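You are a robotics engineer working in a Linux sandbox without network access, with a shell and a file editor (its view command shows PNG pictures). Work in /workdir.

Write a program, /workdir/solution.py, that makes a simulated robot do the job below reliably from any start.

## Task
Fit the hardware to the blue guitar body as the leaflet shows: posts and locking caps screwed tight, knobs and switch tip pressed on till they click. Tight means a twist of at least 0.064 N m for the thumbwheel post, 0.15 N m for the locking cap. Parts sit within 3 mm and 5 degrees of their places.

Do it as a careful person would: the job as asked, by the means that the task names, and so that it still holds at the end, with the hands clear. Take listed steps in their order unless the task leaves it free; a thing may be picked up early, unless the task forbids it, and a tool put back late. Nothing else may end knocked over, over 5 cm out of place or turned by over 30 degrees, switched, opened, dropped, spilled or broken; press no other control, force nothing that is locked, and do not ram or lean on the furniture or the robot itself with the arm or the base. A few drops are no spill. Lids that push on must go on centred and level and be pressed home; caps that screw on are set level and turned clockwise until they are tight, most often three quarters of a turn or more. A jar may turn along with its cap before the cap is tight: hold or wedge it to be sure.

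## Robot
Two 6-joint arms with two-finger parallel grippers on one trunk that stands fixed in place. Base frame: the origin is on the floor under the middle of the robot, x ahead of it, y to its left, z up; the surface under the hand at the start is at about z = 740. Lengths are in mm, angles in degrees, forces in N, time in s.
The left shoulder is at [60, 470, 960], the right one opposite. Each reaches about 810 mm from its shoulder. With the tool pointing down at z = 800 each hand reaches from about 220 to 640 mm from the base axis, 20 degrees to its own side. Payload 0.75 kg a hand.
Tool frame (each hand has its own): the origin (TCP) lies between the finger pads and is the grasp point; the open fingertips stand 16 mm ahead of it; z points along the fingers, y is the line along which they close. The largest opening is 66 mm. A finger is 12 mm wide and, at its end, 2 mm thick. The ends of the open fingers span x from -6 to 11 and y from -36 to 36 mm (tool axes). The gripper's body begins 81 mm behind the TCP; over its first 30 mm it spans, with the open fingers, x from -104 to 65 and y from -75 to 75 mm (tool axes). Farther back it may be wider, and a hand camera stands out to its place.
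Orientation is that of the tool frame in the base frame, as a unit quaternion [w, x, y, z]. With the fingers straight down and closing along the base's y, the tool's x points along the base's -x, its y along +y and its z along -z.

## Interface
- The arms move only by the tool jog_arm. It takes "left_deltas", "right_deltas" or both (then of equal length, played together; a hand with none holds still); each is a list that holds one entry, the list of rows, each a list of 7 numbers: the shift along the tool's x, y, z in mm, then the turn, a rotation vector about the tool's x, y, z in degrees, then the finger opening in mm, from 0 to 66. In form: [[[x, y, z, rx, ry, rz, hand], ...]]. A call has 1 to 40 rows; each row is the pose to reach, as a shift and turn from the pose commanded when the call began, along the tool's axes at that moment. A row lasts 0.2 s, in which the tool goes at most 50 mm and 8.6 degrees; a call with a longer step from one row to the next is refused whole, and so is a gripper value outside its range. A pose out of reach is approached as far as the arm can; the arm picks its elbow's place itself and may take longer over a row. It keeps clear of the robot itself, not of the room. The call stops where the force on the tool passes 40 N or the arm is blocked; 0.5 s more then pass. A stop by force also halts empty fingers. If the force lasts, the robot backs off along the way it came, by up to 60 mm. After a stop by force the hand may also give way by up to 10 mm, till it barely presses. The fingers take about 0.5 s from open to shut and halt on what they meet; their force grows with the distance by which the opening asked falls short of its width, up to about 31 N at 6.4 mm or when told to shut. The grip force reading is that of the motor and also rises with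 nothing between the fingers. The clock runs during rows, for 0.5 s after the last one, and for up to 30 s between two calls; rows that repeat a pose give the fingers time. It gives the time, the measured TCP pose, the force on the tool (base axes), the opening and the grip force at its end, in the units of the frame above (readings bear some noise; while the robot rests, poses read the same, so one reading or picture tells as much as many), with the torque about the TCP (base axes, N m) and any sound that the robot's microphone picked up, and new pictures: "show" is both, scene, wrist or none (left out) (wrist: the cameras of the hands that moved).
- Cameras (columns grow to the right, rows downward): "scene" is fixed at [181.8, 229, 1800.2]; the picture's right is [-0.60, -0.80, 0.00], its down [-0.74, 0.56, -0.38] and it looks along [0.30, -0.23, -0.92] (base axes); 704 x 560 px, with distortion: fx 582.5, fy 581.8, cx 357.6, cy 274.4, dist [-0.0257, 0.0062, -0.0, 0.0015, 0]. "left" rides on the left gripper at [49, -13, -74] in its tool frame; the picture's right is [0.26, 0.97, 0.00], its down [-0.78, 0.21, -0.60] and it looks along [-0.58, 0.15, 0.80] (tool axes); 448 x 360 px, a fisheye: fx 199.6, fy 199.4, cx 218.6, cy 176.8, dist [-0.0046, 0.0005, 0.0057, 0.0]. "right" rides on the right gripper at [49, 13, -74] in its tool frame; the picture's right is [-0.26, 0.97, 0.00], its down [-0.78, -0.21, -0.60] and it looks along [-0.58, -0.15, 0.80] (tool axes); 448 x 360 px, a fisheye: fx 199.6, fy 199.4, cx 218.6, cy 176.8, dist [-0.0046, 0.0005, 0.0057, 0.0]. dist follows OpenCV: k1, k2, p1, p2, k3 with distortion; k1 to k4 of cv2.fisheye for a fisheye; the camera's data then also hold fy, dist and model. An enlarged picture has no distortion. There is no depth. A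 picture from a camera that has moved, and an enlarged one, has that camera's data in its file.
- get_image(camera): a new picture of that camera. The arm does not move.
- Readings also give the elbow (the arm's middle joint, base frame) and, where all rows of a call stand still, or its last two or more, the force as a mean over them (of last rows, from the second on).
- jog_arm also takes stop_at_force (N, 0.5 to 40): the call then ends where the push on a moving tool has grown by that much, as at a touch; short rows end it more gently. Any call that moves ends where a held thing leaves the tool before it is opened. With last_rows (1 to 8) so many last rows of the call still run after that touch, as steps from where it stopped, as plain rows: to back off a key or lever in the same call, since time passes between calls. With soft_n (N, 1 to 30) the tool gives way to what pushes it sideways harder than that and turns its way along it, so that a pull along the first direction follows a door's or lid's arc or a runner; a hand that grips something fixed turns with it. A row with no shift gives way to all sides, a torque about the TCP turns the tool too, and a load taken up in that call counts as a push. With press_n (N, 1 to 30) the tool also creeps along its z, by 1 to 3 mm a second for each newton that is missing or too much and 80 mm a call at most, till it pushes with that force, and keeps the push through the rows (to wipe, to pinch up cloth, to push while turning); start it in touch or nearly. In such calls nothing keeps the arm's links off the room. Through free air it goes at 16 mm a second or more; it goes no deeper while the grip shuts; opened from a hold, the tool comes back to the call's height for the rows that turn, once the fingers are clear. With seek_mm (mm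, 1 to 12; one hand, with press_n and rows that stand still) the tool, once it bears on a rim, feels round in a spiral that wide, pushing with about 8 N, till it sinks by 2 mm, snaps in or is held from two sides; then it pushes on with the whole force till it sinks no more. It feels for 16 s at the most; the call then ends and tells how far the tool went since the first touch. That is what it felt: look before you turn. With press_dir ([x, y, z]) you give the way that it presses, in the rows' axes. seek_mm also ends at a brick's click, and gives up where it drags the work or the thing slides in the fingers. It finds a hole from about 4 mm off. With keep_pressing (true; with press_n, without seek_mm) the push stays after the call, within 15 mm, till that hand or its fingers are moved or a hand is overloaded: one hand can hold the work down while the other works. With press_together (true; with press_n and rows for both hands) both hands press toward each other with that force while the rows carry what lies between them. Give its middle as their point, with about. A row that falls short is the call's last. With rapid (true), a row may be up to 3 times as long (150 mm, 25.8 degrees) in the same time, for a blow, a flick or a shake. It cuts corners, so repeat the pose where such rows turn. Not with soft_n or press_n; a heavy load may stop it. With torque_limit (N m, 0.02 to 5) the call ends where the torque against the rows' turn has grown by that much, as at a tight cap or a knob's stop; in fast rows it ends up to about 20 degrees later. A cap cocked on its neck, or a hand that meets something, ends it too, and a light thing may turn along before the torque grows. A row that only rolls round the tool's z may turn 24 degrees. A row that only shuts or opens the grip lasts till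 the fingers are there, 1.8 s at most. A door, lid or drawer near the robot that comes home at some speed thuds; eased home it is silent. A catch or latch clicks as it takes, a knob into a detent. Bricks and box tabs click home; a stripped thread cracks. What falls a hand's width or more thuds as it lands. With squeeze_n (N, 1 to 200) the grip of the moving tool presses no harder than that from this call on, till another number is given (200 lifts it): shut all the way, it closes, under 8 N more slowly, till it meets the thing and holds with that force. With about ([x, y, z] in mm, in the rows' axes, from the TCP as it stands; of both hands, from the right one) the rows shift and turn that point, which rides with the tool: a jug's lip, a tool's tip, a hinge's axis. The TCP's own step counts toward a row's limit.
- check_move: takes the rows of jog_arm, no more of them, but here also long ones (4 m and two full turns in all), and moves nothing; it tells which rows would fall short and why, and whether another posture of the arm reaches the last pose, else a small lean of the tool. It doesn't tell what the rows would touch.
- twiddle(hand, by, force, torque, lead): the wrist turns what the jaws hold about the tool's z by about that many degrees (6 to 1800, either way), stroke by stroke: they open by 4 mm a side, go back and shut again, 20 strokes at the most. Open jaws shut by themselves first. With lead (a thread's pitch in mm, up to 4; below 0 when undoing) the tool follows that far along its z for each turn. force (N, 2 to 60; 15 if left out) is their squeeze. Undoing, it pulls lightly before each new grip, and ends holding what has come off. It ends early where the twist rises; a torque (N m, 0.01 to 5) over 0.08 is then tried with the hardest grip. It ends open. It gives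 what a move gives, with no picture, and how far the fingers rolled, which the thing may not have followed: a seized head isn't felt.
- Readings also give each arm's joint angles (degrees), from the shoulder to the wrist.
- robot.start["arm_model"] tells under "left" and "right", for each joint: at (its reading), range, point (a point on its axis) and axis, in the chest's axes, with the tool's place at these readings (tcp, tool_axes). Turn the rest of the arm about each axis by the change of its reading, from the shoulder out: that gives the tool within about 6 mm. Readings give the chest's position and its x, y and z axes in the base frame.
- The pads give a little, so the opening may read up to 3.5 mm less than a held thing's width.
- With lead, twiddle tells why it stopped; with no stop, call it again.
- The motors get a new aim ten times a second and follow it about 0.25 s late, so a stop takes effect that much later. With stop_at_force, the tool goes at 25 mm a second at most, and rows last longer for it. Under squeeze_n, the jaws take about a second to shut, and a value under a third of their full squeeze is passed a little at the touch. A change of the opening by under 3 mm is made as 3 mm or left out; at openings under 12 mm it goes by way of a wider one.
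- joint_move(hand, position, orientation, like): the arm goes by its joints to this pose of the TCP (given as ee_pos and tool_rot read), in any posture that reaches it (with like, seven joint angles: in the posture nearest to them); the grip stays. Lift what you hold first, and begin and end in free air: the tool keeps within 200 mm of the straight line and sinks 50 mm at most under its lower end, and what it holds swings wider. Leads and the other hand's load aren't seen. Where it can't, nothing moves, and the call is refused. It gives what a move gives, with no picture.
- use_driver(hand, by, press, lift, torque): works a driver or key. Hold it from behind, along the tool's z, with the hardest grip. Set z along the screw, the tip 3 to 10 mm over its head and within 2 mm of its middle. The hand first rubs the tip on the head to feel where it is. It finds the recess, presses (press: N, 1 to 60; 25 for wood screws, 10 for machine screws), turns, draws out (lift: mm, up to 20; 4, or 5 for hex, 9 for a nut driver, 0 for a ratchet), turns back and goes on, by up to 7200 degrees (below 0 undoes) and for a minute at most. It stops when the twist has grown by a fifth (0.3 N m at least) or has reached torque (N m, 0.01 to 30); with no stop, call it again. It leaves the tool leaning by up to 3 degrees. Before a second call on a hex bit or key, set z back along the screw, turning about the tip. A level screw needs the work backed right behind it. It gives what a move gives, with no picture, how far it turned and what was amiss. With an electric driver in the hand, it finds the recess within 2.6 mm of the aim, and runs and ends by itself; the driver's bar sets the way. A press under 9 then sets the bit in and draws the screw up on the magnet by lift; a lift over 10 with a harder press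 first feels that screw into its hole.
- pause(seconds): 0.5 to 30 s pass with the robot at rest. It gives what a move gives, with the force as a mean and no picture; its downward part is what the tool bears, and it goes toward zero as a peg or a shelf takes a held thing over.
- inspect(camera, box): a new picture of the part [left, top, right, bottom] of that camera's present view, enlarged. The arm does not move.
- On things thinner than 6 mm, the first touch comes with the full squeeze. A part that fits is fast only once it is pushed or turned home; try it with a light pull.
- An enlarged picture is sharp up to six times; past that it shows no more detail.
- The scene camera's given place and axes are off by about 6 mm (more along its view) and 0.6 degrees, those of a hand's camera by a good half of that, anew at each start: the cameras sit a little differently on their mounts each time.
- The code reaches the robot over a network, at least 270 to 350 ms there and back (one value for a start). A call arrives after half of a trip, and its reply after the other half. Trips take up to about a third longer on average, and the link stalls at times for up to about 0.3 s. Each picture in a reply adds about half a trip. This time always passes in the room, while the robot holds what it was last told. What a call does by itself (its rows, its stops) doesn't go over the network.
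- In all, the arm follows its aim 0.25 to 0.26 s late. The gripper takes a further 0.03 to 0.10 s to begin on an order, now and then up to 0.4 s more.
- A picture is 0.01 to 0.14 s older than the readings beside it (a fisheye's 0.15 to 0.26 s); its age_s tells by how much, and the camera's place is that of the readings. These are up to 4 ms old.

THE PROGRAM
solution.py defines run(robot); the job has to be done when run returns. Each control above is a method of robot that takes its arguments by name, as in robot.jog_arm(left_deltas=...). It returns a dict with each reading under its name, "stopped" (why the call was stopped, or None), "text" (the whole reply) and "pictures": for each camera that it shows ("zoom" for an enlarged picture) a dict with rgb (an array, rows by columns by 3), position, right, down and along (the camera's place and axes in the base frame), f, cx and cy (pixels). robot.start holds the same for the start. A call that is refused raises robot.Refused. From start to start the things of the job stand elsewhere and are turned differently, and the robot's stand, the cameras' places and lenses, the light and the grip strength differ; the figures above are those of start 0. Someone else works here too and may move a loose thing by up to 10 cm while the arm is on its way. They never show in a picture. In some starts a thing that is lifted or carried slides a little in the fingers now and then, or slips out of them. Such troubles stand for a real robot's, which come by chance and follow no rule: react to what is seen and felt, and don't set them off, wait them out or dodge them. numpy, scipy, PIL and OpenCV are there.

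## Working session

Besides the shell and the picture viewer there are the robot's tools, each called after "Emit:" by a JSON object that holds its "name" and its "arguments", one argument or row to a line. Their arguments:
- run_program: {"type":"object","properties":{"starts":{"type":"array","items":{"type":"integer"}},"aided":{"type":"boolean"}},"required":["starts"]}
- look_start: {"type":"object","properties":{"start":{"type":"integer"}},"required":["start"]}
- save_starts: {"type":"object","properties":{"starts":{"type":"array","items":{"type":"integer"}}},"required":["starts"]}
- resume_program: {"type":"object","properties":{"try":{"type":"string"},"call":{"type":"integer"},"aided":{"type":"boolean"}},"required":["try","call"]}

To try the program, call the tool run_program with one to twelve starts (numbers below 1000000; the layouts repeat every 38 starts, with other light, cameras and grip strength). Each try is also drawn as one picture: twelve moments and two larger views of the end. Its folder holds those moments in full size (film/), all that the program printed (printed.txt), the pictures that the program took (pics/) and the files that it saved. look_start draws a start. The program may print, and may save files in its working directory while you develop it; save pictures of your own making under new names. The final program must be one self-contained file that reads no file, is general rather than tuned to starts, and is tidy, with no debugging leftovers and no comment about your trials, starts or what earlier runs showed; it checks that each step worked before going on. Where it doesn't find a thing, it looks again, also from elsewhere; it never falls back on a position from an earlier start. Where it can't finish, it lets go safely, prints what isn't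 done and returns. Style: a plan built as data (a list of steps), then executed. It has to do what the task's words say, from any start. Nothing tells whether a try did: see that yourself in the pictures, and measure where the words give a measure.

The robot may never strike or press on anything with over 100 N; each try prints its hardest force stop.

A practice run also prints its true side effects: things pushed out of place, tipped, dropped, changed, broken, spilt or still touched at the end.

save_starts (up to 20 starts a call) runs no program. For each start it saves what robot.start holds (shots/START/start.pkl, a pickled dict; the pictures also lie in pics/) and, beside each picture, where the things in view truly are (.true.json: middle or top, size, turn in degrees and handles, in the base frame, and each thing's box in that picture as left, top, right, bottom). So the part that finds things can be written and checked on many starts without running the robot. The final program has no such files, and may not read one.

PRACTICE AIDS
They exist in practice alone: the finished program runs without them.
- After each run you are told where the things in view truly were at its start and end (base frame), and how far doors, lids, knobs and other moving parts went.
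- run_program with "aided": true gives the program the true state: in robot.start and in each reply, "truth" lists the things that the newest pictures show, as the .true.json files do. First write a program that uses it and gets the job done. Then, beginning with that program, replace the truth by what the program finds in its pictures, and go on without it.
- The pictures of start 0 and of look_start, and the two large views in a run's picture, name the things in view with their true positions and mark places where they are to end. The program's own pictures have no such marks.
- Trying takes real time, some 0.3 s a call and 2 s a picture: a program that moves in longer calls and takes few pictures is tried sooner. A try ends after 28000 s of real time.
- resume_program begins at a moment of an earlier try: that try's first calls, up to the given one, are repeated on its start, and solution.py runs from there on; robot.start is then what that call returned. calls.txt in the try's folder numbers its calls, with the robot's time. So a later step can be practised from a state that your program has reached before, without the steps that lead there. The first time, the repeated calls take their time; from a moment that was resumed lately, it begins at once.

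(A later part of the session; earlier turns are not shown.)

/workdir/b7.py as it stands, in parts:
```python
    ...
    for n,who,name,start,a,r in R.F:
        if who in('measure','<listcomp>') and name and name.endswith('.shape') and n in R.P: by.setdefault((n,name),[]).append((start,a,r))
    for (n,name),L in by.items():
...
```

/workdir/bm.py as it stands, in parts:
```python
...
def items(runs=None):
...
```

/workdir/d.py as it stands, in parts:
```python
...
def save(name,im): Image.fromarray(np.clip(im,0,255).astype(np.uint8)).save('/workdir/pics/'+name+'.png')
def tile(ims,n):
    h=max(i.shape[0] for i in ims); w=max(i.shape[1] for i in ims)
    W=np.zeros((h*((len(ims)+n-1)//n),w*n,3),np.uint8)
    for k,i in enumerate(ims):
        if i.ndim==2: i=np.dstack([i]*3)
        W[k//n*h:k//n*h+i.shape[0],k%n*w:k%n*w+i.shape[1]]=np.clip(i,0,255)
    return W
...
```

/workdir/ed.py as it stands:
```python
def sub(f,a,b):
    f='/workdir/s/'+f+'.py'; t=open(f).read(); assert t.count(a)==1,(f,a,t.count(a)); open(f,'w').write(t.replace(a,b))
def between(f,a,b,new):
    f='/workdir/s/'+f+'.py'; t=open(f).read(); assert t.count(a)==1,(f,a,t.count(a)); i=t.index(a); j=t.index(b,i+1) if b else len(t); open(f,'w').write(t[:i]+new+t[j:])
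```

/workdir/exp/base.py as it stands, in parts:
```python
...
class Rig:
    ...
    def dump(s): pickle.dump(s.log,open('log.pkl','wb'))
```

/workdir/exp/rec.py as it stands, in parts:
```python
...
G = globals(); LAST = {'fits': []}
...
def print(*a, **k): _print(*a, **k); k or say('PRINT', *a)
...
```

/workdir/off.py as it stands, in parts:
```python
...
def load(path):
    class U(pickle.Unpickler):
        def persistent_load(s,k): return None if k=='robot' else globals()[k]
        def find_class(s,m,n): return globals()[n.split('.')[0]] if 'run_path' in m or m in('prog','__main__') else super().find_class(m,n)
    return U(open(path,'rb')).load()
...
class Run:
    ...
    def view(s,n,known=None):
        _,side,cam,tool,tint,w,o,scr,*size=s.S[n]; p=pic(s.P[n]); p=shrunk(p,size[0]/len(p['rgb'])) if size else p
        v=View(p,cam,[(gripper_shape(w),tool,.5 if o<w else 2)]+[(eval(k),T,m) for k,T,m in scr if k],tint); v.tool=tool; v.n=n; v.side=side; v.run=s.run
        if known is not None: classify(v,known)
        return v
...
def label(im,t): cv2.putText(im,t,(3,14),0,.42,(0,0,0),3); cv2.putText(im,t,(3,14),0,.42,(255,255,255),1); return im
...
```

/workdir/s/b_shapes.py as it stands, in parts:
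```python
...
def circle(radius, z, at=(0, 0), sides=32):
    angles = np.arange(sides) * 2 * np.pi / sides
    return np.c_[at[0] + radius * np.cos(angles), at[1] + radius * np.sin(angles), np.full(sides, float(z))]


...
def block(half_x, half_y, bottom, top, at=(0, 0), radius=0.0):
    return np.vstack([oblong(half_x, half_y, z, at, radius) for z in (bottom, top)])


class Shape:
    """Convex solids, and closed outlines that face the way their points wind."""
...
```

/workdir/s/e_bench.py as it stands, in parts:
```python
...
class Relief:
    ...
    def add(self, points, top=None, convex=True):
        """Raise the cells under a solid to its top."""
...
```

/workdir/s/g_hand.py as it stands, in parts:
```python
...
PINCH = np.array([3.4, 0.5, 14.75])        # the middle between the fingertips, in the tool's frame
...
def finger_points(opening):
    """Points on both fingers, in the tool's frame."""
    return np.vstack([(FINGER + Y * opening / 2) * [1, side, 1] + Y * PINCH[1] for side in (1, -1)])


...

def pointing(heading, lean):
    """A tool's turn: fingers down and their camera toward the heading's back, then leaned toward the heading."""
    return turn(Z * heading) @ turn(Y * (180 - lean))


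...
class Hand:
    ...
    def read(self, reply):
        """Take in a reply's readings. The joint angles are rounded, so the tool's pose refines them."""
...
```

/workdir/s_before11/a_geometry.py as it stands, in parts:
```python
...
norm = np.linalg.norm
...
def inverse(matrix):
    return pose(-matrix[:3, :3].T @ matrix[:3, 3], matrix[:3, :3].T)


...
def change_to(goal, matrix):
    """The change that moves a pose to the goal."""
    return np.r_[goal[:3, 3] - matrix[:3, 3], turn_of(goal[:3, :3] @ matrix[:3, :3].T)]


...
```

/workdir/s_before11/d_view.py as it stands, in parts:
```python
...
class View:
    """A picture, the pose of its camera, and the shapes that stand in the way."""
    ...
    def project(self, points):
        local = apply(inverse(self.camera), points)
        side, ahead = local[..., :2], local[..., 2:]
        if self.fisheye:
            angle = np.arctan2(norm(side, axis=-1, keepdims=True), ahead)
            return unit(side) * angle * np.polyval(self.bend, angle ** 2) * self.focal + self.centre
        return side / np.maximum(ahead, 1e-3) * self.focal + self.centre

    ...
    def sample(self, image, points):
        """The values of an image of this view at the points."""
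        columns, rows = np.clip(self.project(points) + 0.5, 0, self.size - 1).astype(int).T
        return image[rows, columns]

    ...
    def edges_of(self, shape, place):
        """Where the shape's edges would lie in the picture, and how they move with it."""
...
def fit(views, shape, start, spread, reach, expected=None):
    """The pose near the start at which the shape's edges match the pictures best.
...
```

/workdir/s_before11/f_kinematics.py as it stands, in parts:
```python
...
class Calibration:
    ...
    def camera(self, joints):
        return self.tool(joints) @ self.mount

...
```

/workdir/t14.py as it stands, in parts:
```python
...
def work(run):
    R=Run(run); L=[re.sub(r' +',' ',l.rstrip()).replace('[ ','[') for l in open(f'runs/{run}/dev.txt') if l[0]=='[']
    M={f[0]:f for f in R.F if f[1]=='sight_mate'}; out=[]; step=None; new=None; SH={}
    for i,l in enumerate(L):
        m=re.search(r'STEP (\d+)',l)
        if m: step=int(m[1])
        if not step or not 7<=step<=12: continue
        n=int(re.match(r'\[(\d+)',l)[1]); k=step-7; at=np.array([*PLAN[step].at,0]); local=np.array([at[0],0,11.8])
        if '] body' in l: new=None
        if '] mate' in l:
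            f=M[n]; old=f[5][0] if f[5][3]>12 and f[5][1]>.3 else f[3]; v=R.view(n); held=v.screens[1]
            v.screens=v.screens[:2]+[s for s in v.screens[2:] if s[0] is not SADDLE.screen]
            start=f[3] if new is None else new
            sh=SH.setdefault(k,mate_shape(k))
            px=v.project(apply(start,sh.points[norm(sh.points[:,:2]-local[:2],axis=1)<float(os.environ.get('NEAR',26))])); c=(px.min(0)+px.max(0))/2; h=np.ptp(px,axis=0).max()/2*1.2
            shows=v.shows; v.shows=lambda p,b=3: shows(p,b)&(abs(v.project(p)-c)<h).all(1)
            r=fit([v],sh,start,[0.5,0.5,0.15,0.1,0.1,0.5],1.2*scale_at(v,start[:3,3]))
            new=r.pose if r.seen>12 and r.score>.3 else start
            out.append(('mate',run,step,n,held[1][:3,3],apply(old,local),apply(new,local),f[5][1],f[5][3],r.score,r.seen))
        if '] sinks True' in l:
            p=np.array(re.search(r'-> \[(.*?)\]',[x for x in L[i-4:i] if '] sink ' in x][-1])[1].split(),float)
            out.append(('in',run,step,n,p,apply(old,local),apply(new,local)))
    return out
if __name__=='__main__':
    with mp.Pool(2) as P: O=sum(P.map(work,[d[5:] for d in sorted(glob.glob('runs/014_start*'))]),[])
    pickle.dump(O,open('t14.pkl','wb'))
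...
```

View /workdir/pics/a.png

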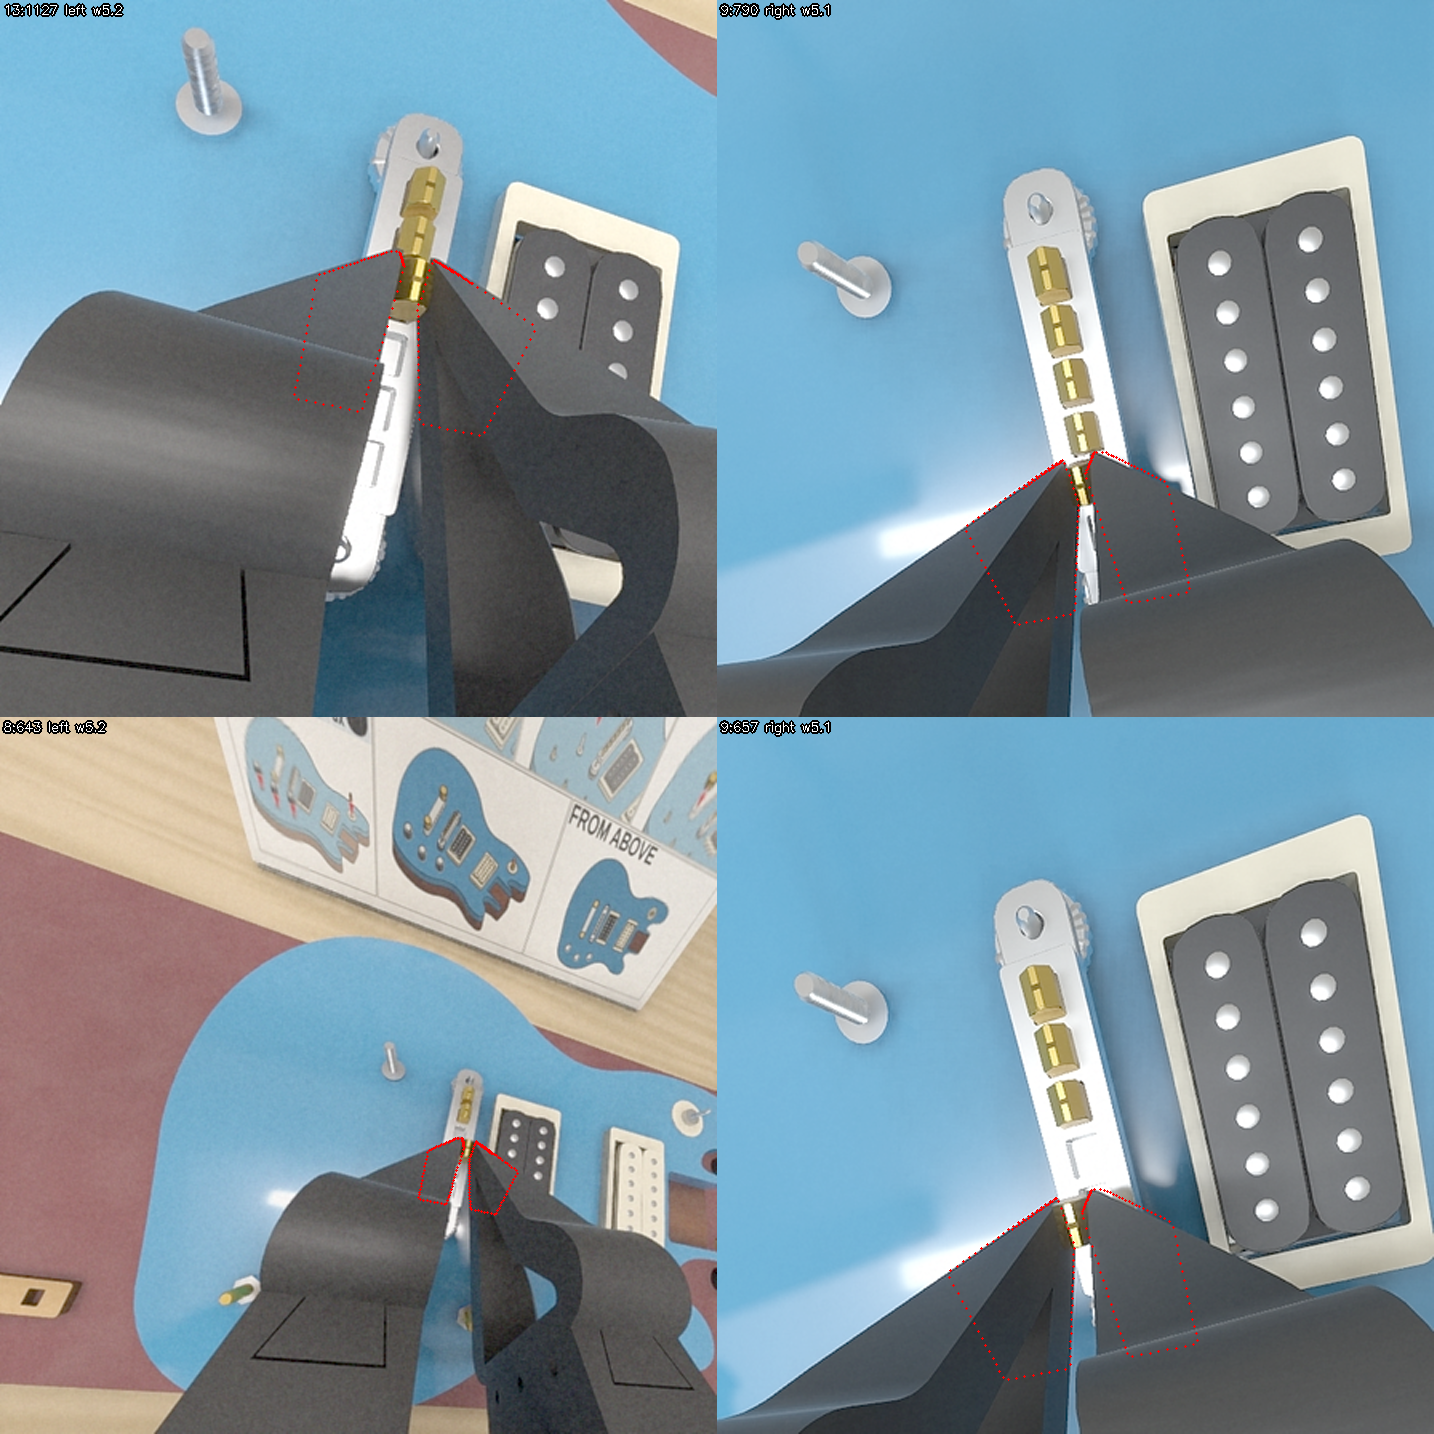

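```bash
cd /workdir; cat > t19.py <<'EOF'
from off import *
from scipy.optimize import minimize
import random
random.seed(1); V=[]
for s in (0,4,8,9,13,14,18,6):
    R=Run(f'014_start{s}'); B={f[0] for f in R.F if f[1] in('match','sight_body')}
    for lo,hi in ((3,8),(8,21),(21,40),(60,70)):
        c=[n for n in B if n in R.S and n in R.P and lo<R.S[n][5]<hi]
        for n in random.sample(c,min(len(c),1)):
            v=R.view(n); w,o=R.S[n][5:7]; v.w=w+1.2*(o<w); v.camera=inverse(v.tool)@v.camera
            r,g,b=cv2.split(v.rgb.astype(float)); v.dark=((np.maximum(np.maximum(r,g),b)<105)&(r<b+12)&(b<r+32)); v.bright=(np.maximum(np.maximum(r,g),b)>125)|(r>b+25)|(b>r+45); V.append(v)
def solids(p,w):
    L=45
    tip=np.array([(-1.8,0,0),(8.5,0,0),(-1.3,2,0),(8,2,0)]); far=np.array([(-9.2,1.7,-25),(17.2,1.7,-25),(-9.2,12.8,-25),(13,12.8,-25)])
    wedge=np.vstack([tip,tip+(far-tip)*p[0]/25])
    back=np.array([(x,y,z) for z,xt,yi,yo in p[1:13].reshape(3,4) for x in (xt,p[13]) for y in (yi,yo)])
    return [(a+Y*w/2)*[1,side,1]+PINCH*[0,1,1] for a in (wedge,back) for side in (1,-1)]
def mask(v,p):
    m=np.zeros(v.rgb.shape[:2],np.uint8)
    for s in solids(p,v.w):
        a=s[:,None]+(s[None]-s[:,None])*np.array([.1,.5])[:,None,None,None]; s=np.vstack([s,a.reshape(-1,3)])
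        s=s[(s-v.eye)@v.camera[:3,2]>3]
        cv2.fillConvexPoly(m,cv2.convexHull((np.clip(v.project(s),-3e3,3e3)*16).astype(np.int32)),1,shift=4)
    return m>0
def cost(p): return sum(((m:=mask(v,p))&v.bright).sum()+2*(~m&v.dark).sum() for v in V)/len(V)
if __name__=='__main__':
    p=np.array([60,-45,22,3,22,-55,28,3,28,-85,28,3,40,-10.]); print(len(V),cost(p)); best=cost(p); rng=np.random.default_rng(0)
    for step in (4,2,2,1,1,.5,.5,.25):
        for rep in range(2):
            for j in range(len(p)):
                for sg in (1,-1):
                    while True:
                        q=p.copy(); q[j]+=sg*step; c=cost(q)
                        if c<best-.5: p,best=q,c
                        else: break
        print(step,best,p,flush=True)
    ims=[]
    for v in V[:12]:
        im=(255*(v.rgb/255)**.6).astype(np.uint8).copy(); cs,_=cv2.findContours(mask(v,p).astype(np.uint8),cv2.RETR_LIST,cv2.CHAIN_APPROX_NONE); cv2.drawContours(im,cs,-1,(255,0,255),1); ims.append(label(cv2.resize(im,(448,448)),'%s %.1f'%(v.side,v.w)))
    save('a',tile(ims,4))
EOF
time python3 t19.py
```

```text
32 59083.34375
4 34196.46875 [  72.  -49.   22.   11.   26.  -71.   28.    7.   28. -105.   16.  -17.   36.   -6.]
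2 33038.75 [  70.  -55.   24.   19.   28.  -73.   28.   11.   26. -103.   16.  -35.   34.   -8.]
2 32558.71875 [  68.  -57.   24.   23.   28.  -69.   28.   15.   24. -105.   16.  -41.   32.  -16.]
1 32384.3125 [  67.  -57.   24.   23.   27.  -66.   29.   19.   24. -105.   17.  -41.   31.  -16.]
1 32373.78125 [  67.  -57.   24.   23.   25.  -65.   29.   20.   24. -105.   17.  -41.   31.  -16.]
0.5 32342.0 [  67.   -57.    23.5   23.    26.5  -64.    29.    20.    24.  -105.    17.   -41.    31.   -16. ]
0.5 32342.0 [  67.   -57.    23.5   23.    26.5  -64.    29.    20.    24.  -105.    17.   -41.    31.   -16. ]
0.25 32340.3125 [  67.    -57.     23.5    23.     26.25  -64.     29.     20.25   24.   -105.     17.    -41.     31.    -16.  ]
real	0m8.663s
user	0m8.613s
sys	0m0.180s
```

View /workdir/pics/a.png

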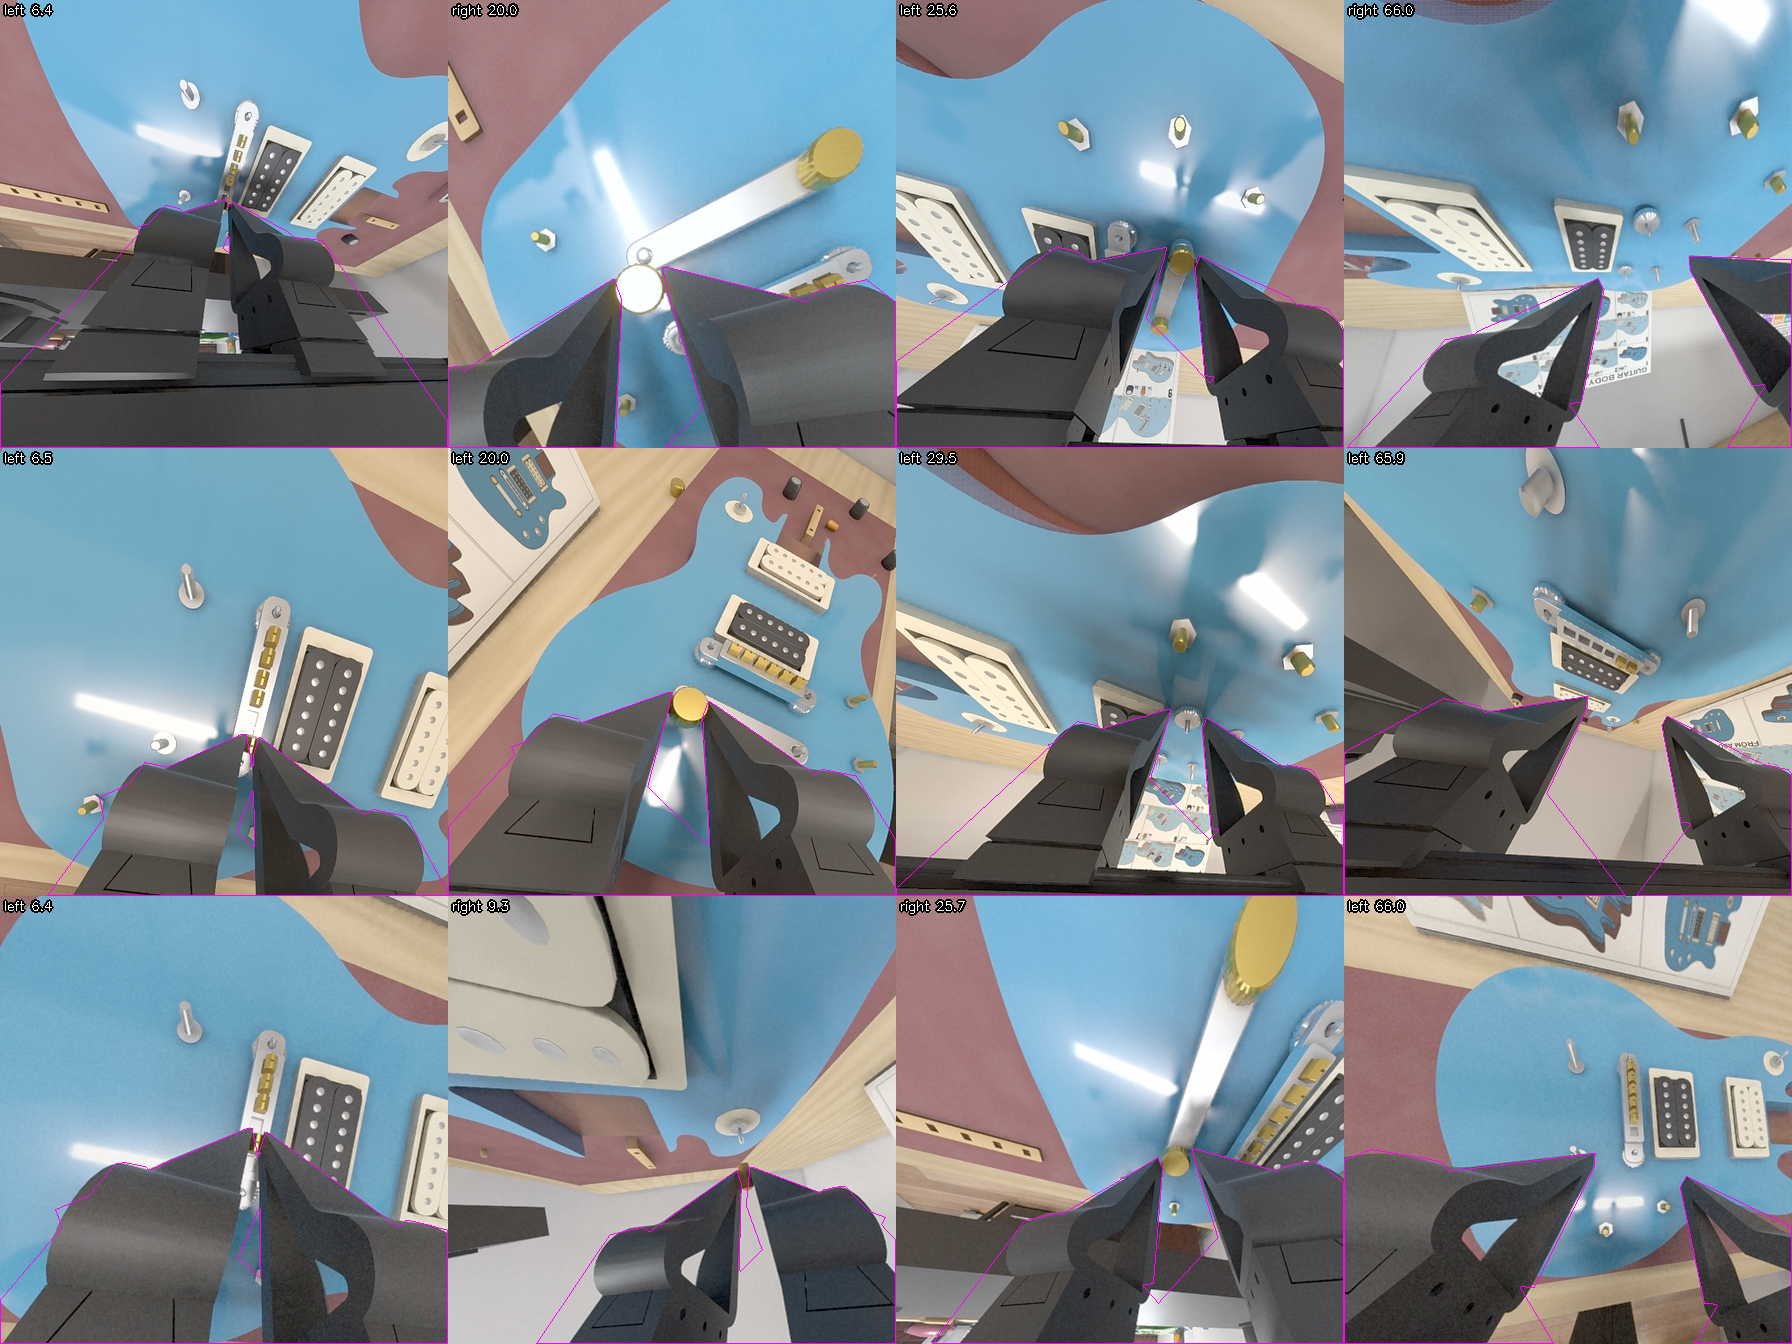

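```bash
cd /workdir; cat > t20.py <<'EOF'
from t19 import *
import t19
from scipy.ndimage import binary_fill_holes
for v in V:
    rays=v.rays(np.mgrid[:v.size[1],:v.size[0]][::-1].transpose(1,2,0)); ok=rays[...,2]>0.33
    hole=binary_fill_holes(cv2.morphologyEx((~v.bright).astype(np.uint8),cv2.MORPH_OPEN,np.ones((3,3)))>0)
    v.dark&=ok; v.bright&=ok&~hole
def solids(p,w):
    tip=np.array([(-1.8,0,0),(8.5,0,0),(-1.3,2,0),(8,2,0)]); far=np.array([(-9.2,1.7,-25),(17.2,1.7,-25),(-9.2,12.8,-25),(13,12.8,-25)])
    wedge=np.vstack([tip,tip+(far-tip)*p[0]/25])
    xc,zc,r,yi,yo=p[1:6]; bulge=np.array([(xc+r*np.cos(a),y,zc+r*np.sin(a)) for a in np.radians(np.arange(0,360,30)) for y in (yi,yo)])
    z0,xb,xt,yi,yo,xt2,yi2,yo2=p[6:]
    root=np.array([(x,y,z0) for x in (xb,xt) for y in (yi,yo)]+[(x,y,-90) for x in (xb,xt2) for y in (yi2,yo2)])
    return [(a+Y*w/2)*[1,side,1]+PINCH*[0,1,1] for a in (wedge,bulge,root) for side in (1,-1)]
t19.solids=solids
p=np.array([45,14,-50,11,3,24, -50,-15,18,3,24,18,5,30.]); print(len(V),cost(p)); best=cost(p)
for step in (2,2,1,1,.5,.5,.25):
    for rep in range(3):
        for j in range(len(p)):
            for sg in (1,-1):
                while True:
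                    q=p.copy(); q[j]+=sg*step; c=cost(q)
                    if c<best-.5: p,best=q,c
                    else: break
    print(step,best,p,flush=True)
ims=[]
for v in V[:12]:
    im=(255*(v.rgb/255)**.6).astype(np.uint8).copy(); cs,_=cv2.findContours(mask(v,p).astype(np.uint8),cv2.RETR_LIST,cv2.CHAIN_APPROX_NONE); cv2.drawContours(im,cs,-1,(255,0,255),1); ims.append(label(cv2.resize(im,(448,448)),'%s %.1f'%(v.side,v.w)))
save('a',tile(ims,4))
EOF
time python3 t20.py
```

```text
32 30147.6875
2 25202.71875 [ 69.   6. -52.  11.   5.  38. -50. -11.  18.   7.  26.  18.   5.  30.]
2 25202.71875 [ 69.   6. -52.  11.   5.  38. -50. -11.  18.   7.  26.  18.   5.  30.]
1 24797.0 [ 70.   9. -57.  12.   4.  34. -50. -11.  19.   6.  25.  20.   7.  27.]
1 24210.90625 [ 65.  12. -61.  12.   6.  30. -53. -20.  20.   5.  25.  20.   7.  27.]
0.5 23562.375 [ 55.   13.5 -64.   12.5   6.5  27.5 -54.5 -22.   20.    5.   25.   20.    7.5  26.5]
0.5 23465.0 [ 55.   14.  -65.   12.5   6.5  27.  -54.5 -22.   20.    5.   25.   20.    7.5  26.5]
0.25 23422.34375 [ 55.    14.25 -65.25  12.5    6.75  26.75 -54.5  -22.5   20.     5.    25.    20.     7.75  26.5 ]
real	0m17.494s
user	0m17.515s
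sys	0m0.128s
```

View /workdir/pics/a.png

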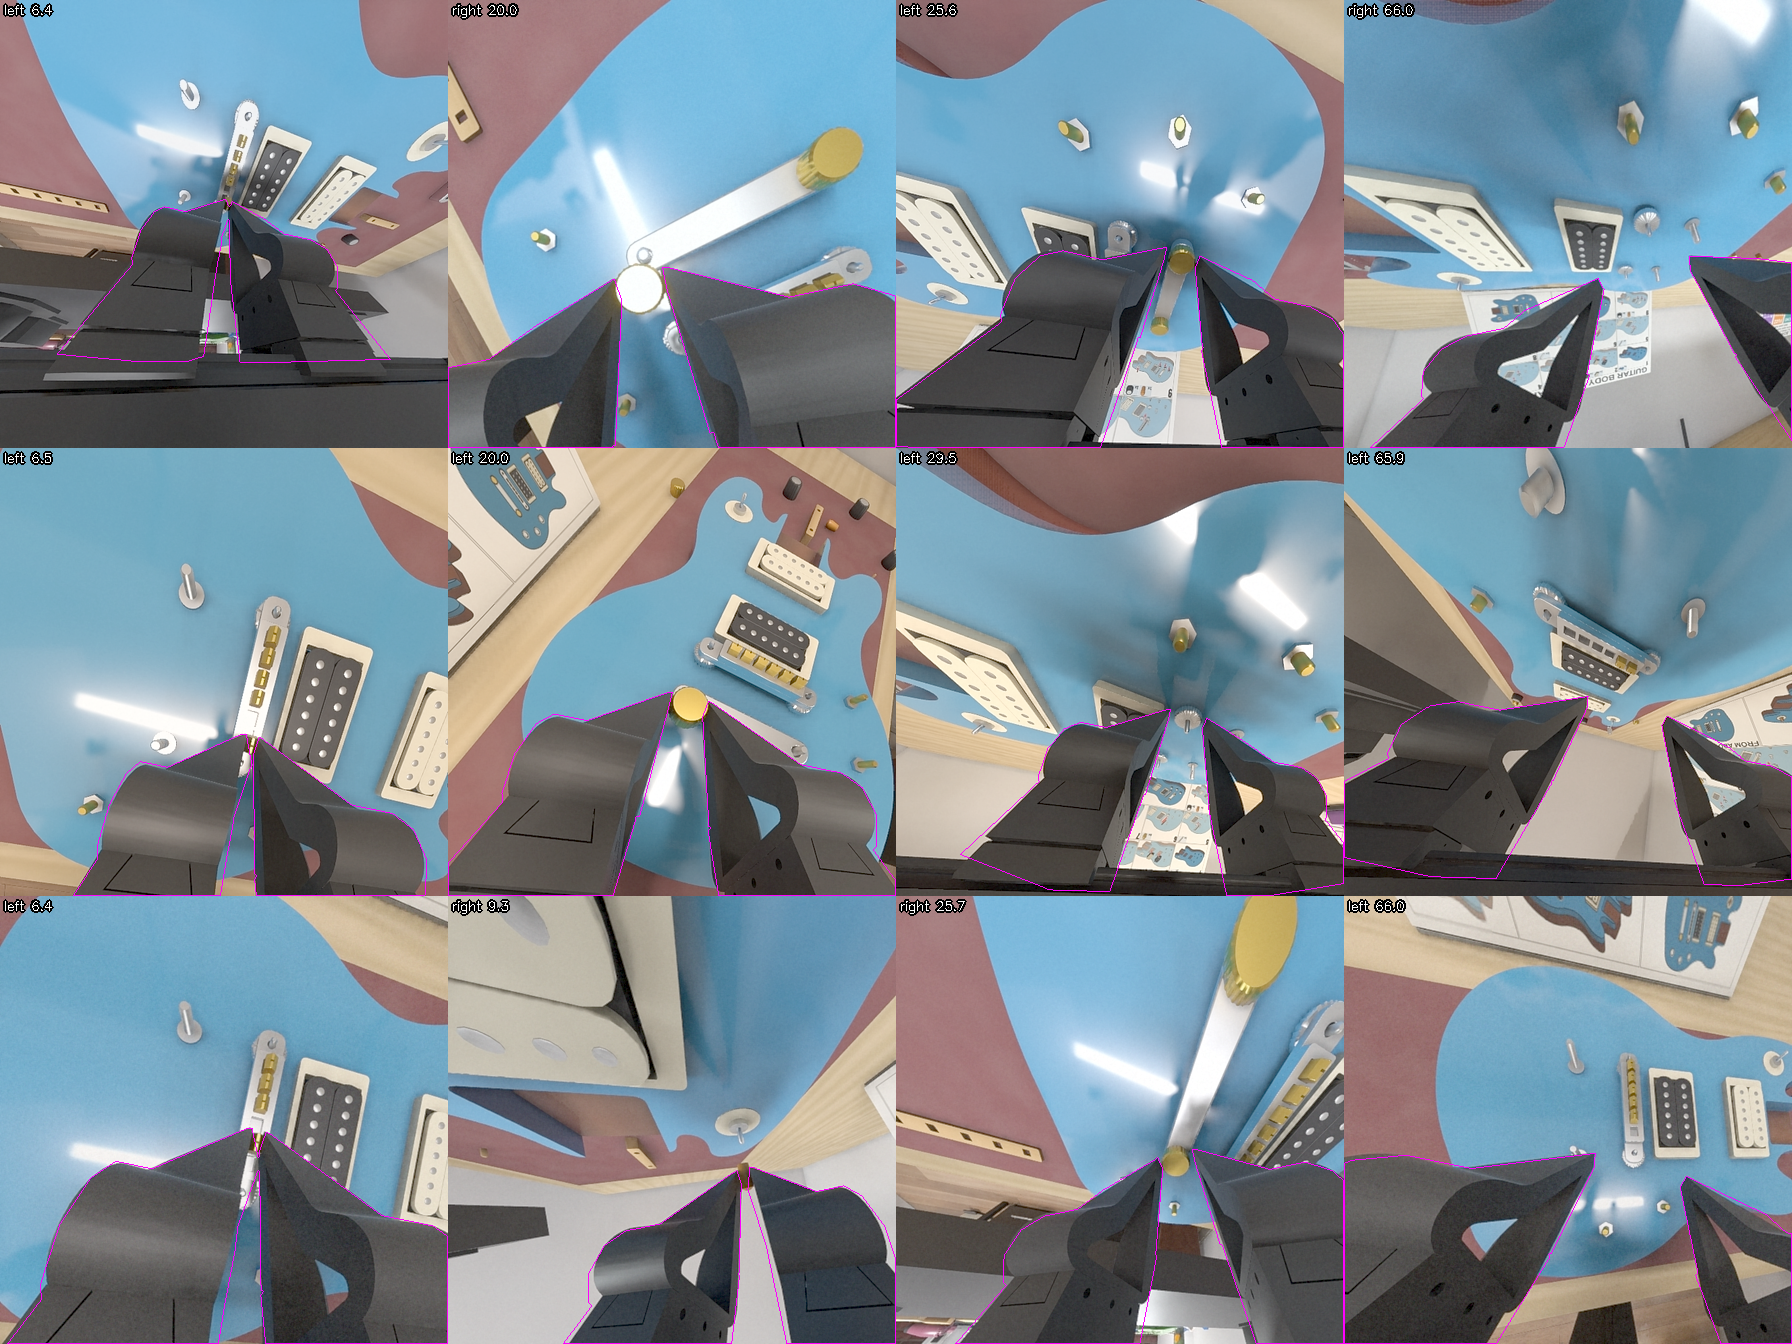

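```bash
cd /workdir; cp -r s s_014; cat ed.py; grep -n "gripper_shape\|fingertips(\|FINGER_SECTIONS" s/*.py off.py; python3 - <<'EOF'
from ed import *
EOF
```

```text
def sub(f,a,b):
    f='/workdir/s/'+f+'.py'; t=open(f).read(); assert t.count(a)==1,(f,a,t.count(a)); open(f,'w').write(t.replace(a,b))
def between(f,a,b,new):
    f='/workdir/s/'+f+'.py'; t=open(f).read(); assert t.count(a)==1,(f,a,t.count(a)); i=t.index(a); j=t.index(b,i+1) if b else len(t); open(f,'w').write(t[:i]+new+t[j:])
s/g_hand.py:6:FINGER_SECTIONS = np.array([(16, -1.8, 8.5, 0, 2), (-9, -9.2, 17.2, 1.7, 12.8), (-34, -19, 24.5, 3, 22),
s/g_hand.py:9:                   for section in [[np.interp(-z, -FINGER_SECTIONS[:, 0], side) for side in FINGER_SECTIONS.T]]
s/g_hand.py:22:def gripper_shape(opening):
s/g_hand.py:27:def fingertips(opening):
s/g_hand.py:103:        fingers = gripper_shape(self.width), self.tool, 0.5 if self.opening < self.width else 2
s/i_plan.py:27:        fingers, covers = gripper_shape(opening_for(width)), []
s/j_look.py:100:            view.camera, view.screens = model.camera(view.joints), [(gripper_shape(66), model.tool(view.joints), 3)]
s/j_look.py:112:        found = fit([view], fingertips(hand.width), np.eye(4), 4 * spread, 20)
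off.py:27:        v=View(p,cam,[(gripper_shape(w),tool,.5 if o<w else 2)]+[(eval(k),T,m) for k,T,m in scr if k],tint); v.tool=tool; v.n=n; v.side=side; v.run=s.run
```

```bash
cd /workdir; python3 - <<'EOF'
from ed import *
between('g_hand','def gripper_shape(opening):','def pointing(','''def finger_solids(opening, length, *others):
    """So much of both fingers' tapering ends, and other solids that ride on them."""
    solids = np.vstack([FINGERTIP, FINGERTIP + length * TAPER]), *others
    return [(solid + Y * opening / 2) * [1, side, 1] + PINCH * [0, 1, 1] for solid in solids for side in (1, -1)]


def gripper_shape(opening):
    return Shape([*finger_solids(opening, 55, KNUCKLE), block(45, 90, -110, -75, (-10, 0))], spacing=50)


def fingertips(opening):
    """The ends of the fingers as their camera sees them."""
    shape = Shape(finger_solids(opening, 25), spacing=1.5)
    shape.sharp &= shape.points[:, 2] > PINCH[2] - 24.5
    return shape


''')
sub('g_hand','FINGER_SECTIONS = np.array(','''FINGERTIP = np.array([(-1.8, 0, 0), (8.5, 0, 0), (-1.3, 2, 0), (8, 2, 0)])
TAPER = np.array([(-7.4, 1.7, -25), (8.7, 1.7, -25), (-7.9, 10.8, -25), (5, 10.8, -25)]) / 25
KNUCKLE = np.array([(x, y, z) for x, z in ((-22, -54), (14, -52), (23, -56), (27, -65), (20, -90), (-22, -90)) for y in (6, 27)])
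FINGER_SECTIONS = np.array(''')
sub('g_hand',"""        fingers = gripper_shape(self.width), self.tool, 0.5 if self.opening < self.width else 2
        view = View(picture, self.model.camera(self.joints), [fingers, *screens], self.tint)""",
"""        width, margin = (self.width + 1.2, 0.4) if self.opening < self.width - 2 else (self.width, 1.5)
        view = View(picture, self.model.camera(self.joints), [(gripper_shape(width), self.tool, margin), *screens], self.tint)""")
EOF
cat >> off.py <<'EOF'
def old_gripper(opening):
    points = finger_points(opening).reshape(2, -1, 3)
    return Shape([*points, block(45, 90, -110, -75, (-10, 0))], spacing=50)
EOF
python3 - <<'EOF'
t=open('/workdir/off.py').read()
t=t.replace("[(gripper_shape(w),tool,.5 if o<w else 2)]","[(old_gripper(w),tool,.5 if o<w else 2) if os.environ.get('OLD') else (gripper_shape(w+1.2),tool,float(os.environ.get('MARGIN',.4))) if o<w-2 else (gripper_shape(w),tool,1.5)]")
open('/workdir/off.py','w').write(t)
EOF
cat > t21.py <<'EOF'
from off import *
import collections, multiprocessing as mp
def work(run):
    R=Run(run); F=collections.defaultdict(list); out=[]
    for f in R.F: F[f[0]].append(f)
    for n,fs in F.items():
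        f=fs[0]
        if n not in R.S or n not in R.P or f[2]=='?': continue
        v=R.view(n); v.n=n
        if f[1] not in ('measure','match','sight_mate','<listcomp>'): continue
        if f[1]=='match' and n%3: continue
        r=fit([v],eval(f[2]),f[3],*f[4]); out.append((run,n,f[1],f[2],f[5],tuple(r),v.tool,v.eye))
    return out
if __name__=='__main__':
    with mp.Pool(2) as P: O=sum(P.map(work,[d[5:] for d in sorted(glob.glob('runs/014_start*'))]),[])
    pickle.dump(O,open('t21.pkl','wb')); G=collections.defaultdict(list)
    for run,n,who,sh,a,b,tool,eye in O:
        d=change_to(b[0],a[0]); G[who,sh].append([a[1],b[1],a[3],b[3],*(tool[:3,:3].T@d[:3]),*(tool[:3,:3].T@d[3:])])
    for k,v in sorted(G.items()):
        v=np.array(v); print('%-36s'%' '.join(k),'%3d'%len(v),'sc',v[:,:2].mean(0),'p10',np.percentile(v[:,:2],10,axis=0),'seen',v[:,2:4].mean(0).round(),'d mean',v[:,4:].mean(0),'sd',v[:,4:].std(0))
EOF
time python3 t21.py
```

```text
match LANDMARKS                      288 sc [0.83 0.83] p10 [0.76 0.75] seen [188. 204.] d mean [ 0.01  0.02 -0.01  0.01 -0.    0.  ] sd [0.07 0.11 0.1  0.04 0.03 0.03]
measure BLACK_PICKUP.shape            29 sc [0.66 0.65] p10 [0.59 0.59] seen [379. 398.] d mean [ 0.01 -0.01  0.01  0.03  0.04 -0.  ] sd [0.02 0.07 0.02 0.13 0.05 0.08]
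measure BRIDGE.shape                  36 sc [0.64 0.64] p10 [0.41 0.36] seen [206. 275.] d mean [-0.02 -0.01 -0.02 -0.01 -0.12 -0.06] sd [0.26 0.1  0.48 0.61 1.64 0.3 ]
measure CAP.shape                     72 sc [0.71 0.67] p10 [0.61 0.57] seen [215. 265.] d mean [ 0.02 -0.01 -0.02  0.19  0.04 -0.02] sd [0.1  0.08 0.09 0.47 0.52 0.48]
measure CREAM_PICKUP.shape            36 sc [0.61 0.61] p10 [0.53 0.54] seen [402. 422.] d mean [ 0.01  0.02 -0.02 -0.06  0.   -0.02] sd [0.04 0.05 0.03 0.13 0.09 0.07]
measure KNOB.shape                    80 sc [0.61 0.57] p10 [0.51 0.48] seen [328. 364.] d mean [-0.02  0.03  0.03 -0.03 -0.02 -0.02] sd [0.08 0.06 0.12 0.48 0.14 0.71]
measure POST.shape                   100 sc [0.58 0.57] p10 [0.43 0.42] seen [354. 389.] d mean [ 0.   -0.    0.01  0.06 -0.07  0.07] sd [0.18 0.09 0.23 1.02 0.4  0.81]
measure RING.shape                    68 sc [0.89 0.88] p10 [0.82 0.82] seen [191. 198.] d mean [-0.   -0.   -0.    0.01 -0.    0.  ] sd [0.01 0.01 0.02 0.04 0.03 0.01]
measure SADDLE.shape                 467 sc [0.8  0.74] p10 [0.69 0.62] seen [33. 48.] d mean [ 0.05 -0.04  0.07  0.24  0.42  0.04] sd [0.4  0.26 0.49 1.19 1.47 0.96]
measure TAILPIECE.shape               38 sc [0.72 0.69] p10 [0.68 0.63] seen [103. 143.] d mean [-0.11 -0.08 -0.22  0.13  0.86  0.13] sd [0.47 0.26 0.59 0.69 1.18 0.62]
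measure TIP.shape                     33 sc [0.82 0.75] p10 [0.74 0.69] seen [54. 73.] d mean [ 0.01  0.01 -0.01  0.09 -0.15  0.09] sd [0.16 0.19 0.48 0.82 0.98 0.86]
sight_mate BLACK_PICKUP.shape         13 sc [0.65 0.65] p10 [0.47 0.47] seen [307. 307.] d mean [0. 0. 0. 0. 0. 0.] sd [0. 0. 0. 0. 0. 0.]
sight_mate BRIDGE.shape              378 sc [0.76 0.73] p10 [0.64 0.63] seen [ 90. 112.] d mean [-0.09 -0.04 -0.07 -0.04 -0.    0.04] sd [0.17 0.12 0.15 0.09 0.02 0.13]
sight_mate BUSHING                    58 sc [0.44 0.44] p10 [0. 0.] seen [21. 22.] d mean [ 0. -0.  0. -0. -0.  0.] sd [0.02 0.03 0.02 0.   0.   0.  ]
sight_mate CAVITY                     24 sc [0.97 0.97] p10 [0.95 0.95] seen [31. 31.] d mean [0. 0. 0. 0. 0. 0.] sd [0. 0. 0. 0. 0. 0.]
sight_mate CREAM_PICKUP.shape         13 sc [0.62 0.62] p10 [0.55 0.55] seen [339. 339.] d mean [0. 0. 0. 0. 0. 0.] sd [0. 0. 0. 0. 0. 0.]
sight_mate LEVER                      21 sc [0.77 0.82] p10 [0.69 0.69] seen [53. 81.] d mean [ 0.02 -0.01  0.02 -0.    0.   -0.  ] sd [0.07 0.08 0.09 0.02 0.01 0.02]
sight_mate PLAN[13].mate[0]           20 sc [0.44 0.44] p10 [0. 0.] seen [31. 31.] d mean [0. 0. 0. 0. 0. 0.] sd [0. 0. 0. 0. 0. 0.]
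sight_mate PLAN[6].mate[0]            22 sc [0.62 0.62] p10 [0.51 0.51] seen [96. 99.] d mean [-0.07  0.06 -0.04  0.04  0.   -0.08] sd [0.14 0.12 0.09 0.09 0.   0.15]
sight_mate POT                        46 sc [0.48 0.48] p10 [0. 0.] seen [38. 38.] d mean [0. 0. 0. 0. 0. 0.] sd [0. 0. 0. 0. 0. 0.]
sight_mate STUD                       47 sc [0.24 0.24] p10 [0. 0.] seen [16. 16.] d mean [0. 0. 0. 0. 0. 0.] sd [0. 0. 0. 0. 0. 0.]
real	0m35.424s
user	1m3.628s
sys	0m1.650s
```

```bash
cd /workdir; cat > t22.py <<'EOF'
from off import *
O=[o for o in pickle.load(open('t21.pkl','rb')) if o[3]==sys.argv[1]+'.shape' and o[2]=='measure']; K=eval(sys.argv[1])
O.sort(key=lambda o:-norm(change_to(o[5][0],o[4][0])[:3])); ims=[]; seen=set()
for run,n,who,sh,a,b,tool,eye in O:
    if (run,n//60) in seen: continue
    seen.add((run,n//60)); v=Run(run).view(n); k=750/len(v.rgb)
    im=cv2.resize((255*(v.rgb/255)**.55).astype(np.uint8),None,fx=k,fy=k,interpolation=cv2.INTER_CUBIC).copy()
    for T,c in ((a[0],(255,0,0)),(b[0],(0,255,0))):
        for u in v.edges_of(K.shape,T).pixels: cv2.circle(im,tuple(np.round((u+.5)*k-.5).astype(int)),1,c,-1)
    im=im[190:560,190:560] if not K.large else cv2.resize(im,(370,370),interpolation=cv2.INTER_AREA)
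    ims.append(label(im.copy(),'%s:%d %.2f %.2f %s'%(run[9:],n,a[1],b[1],change_to(b[0],a[0])[:3].round(1))))
    if len(ims)==12: break
save('a',tile(ims,4))
EOF
python3 t22.py SADDLE
```

```text
(no output)
```

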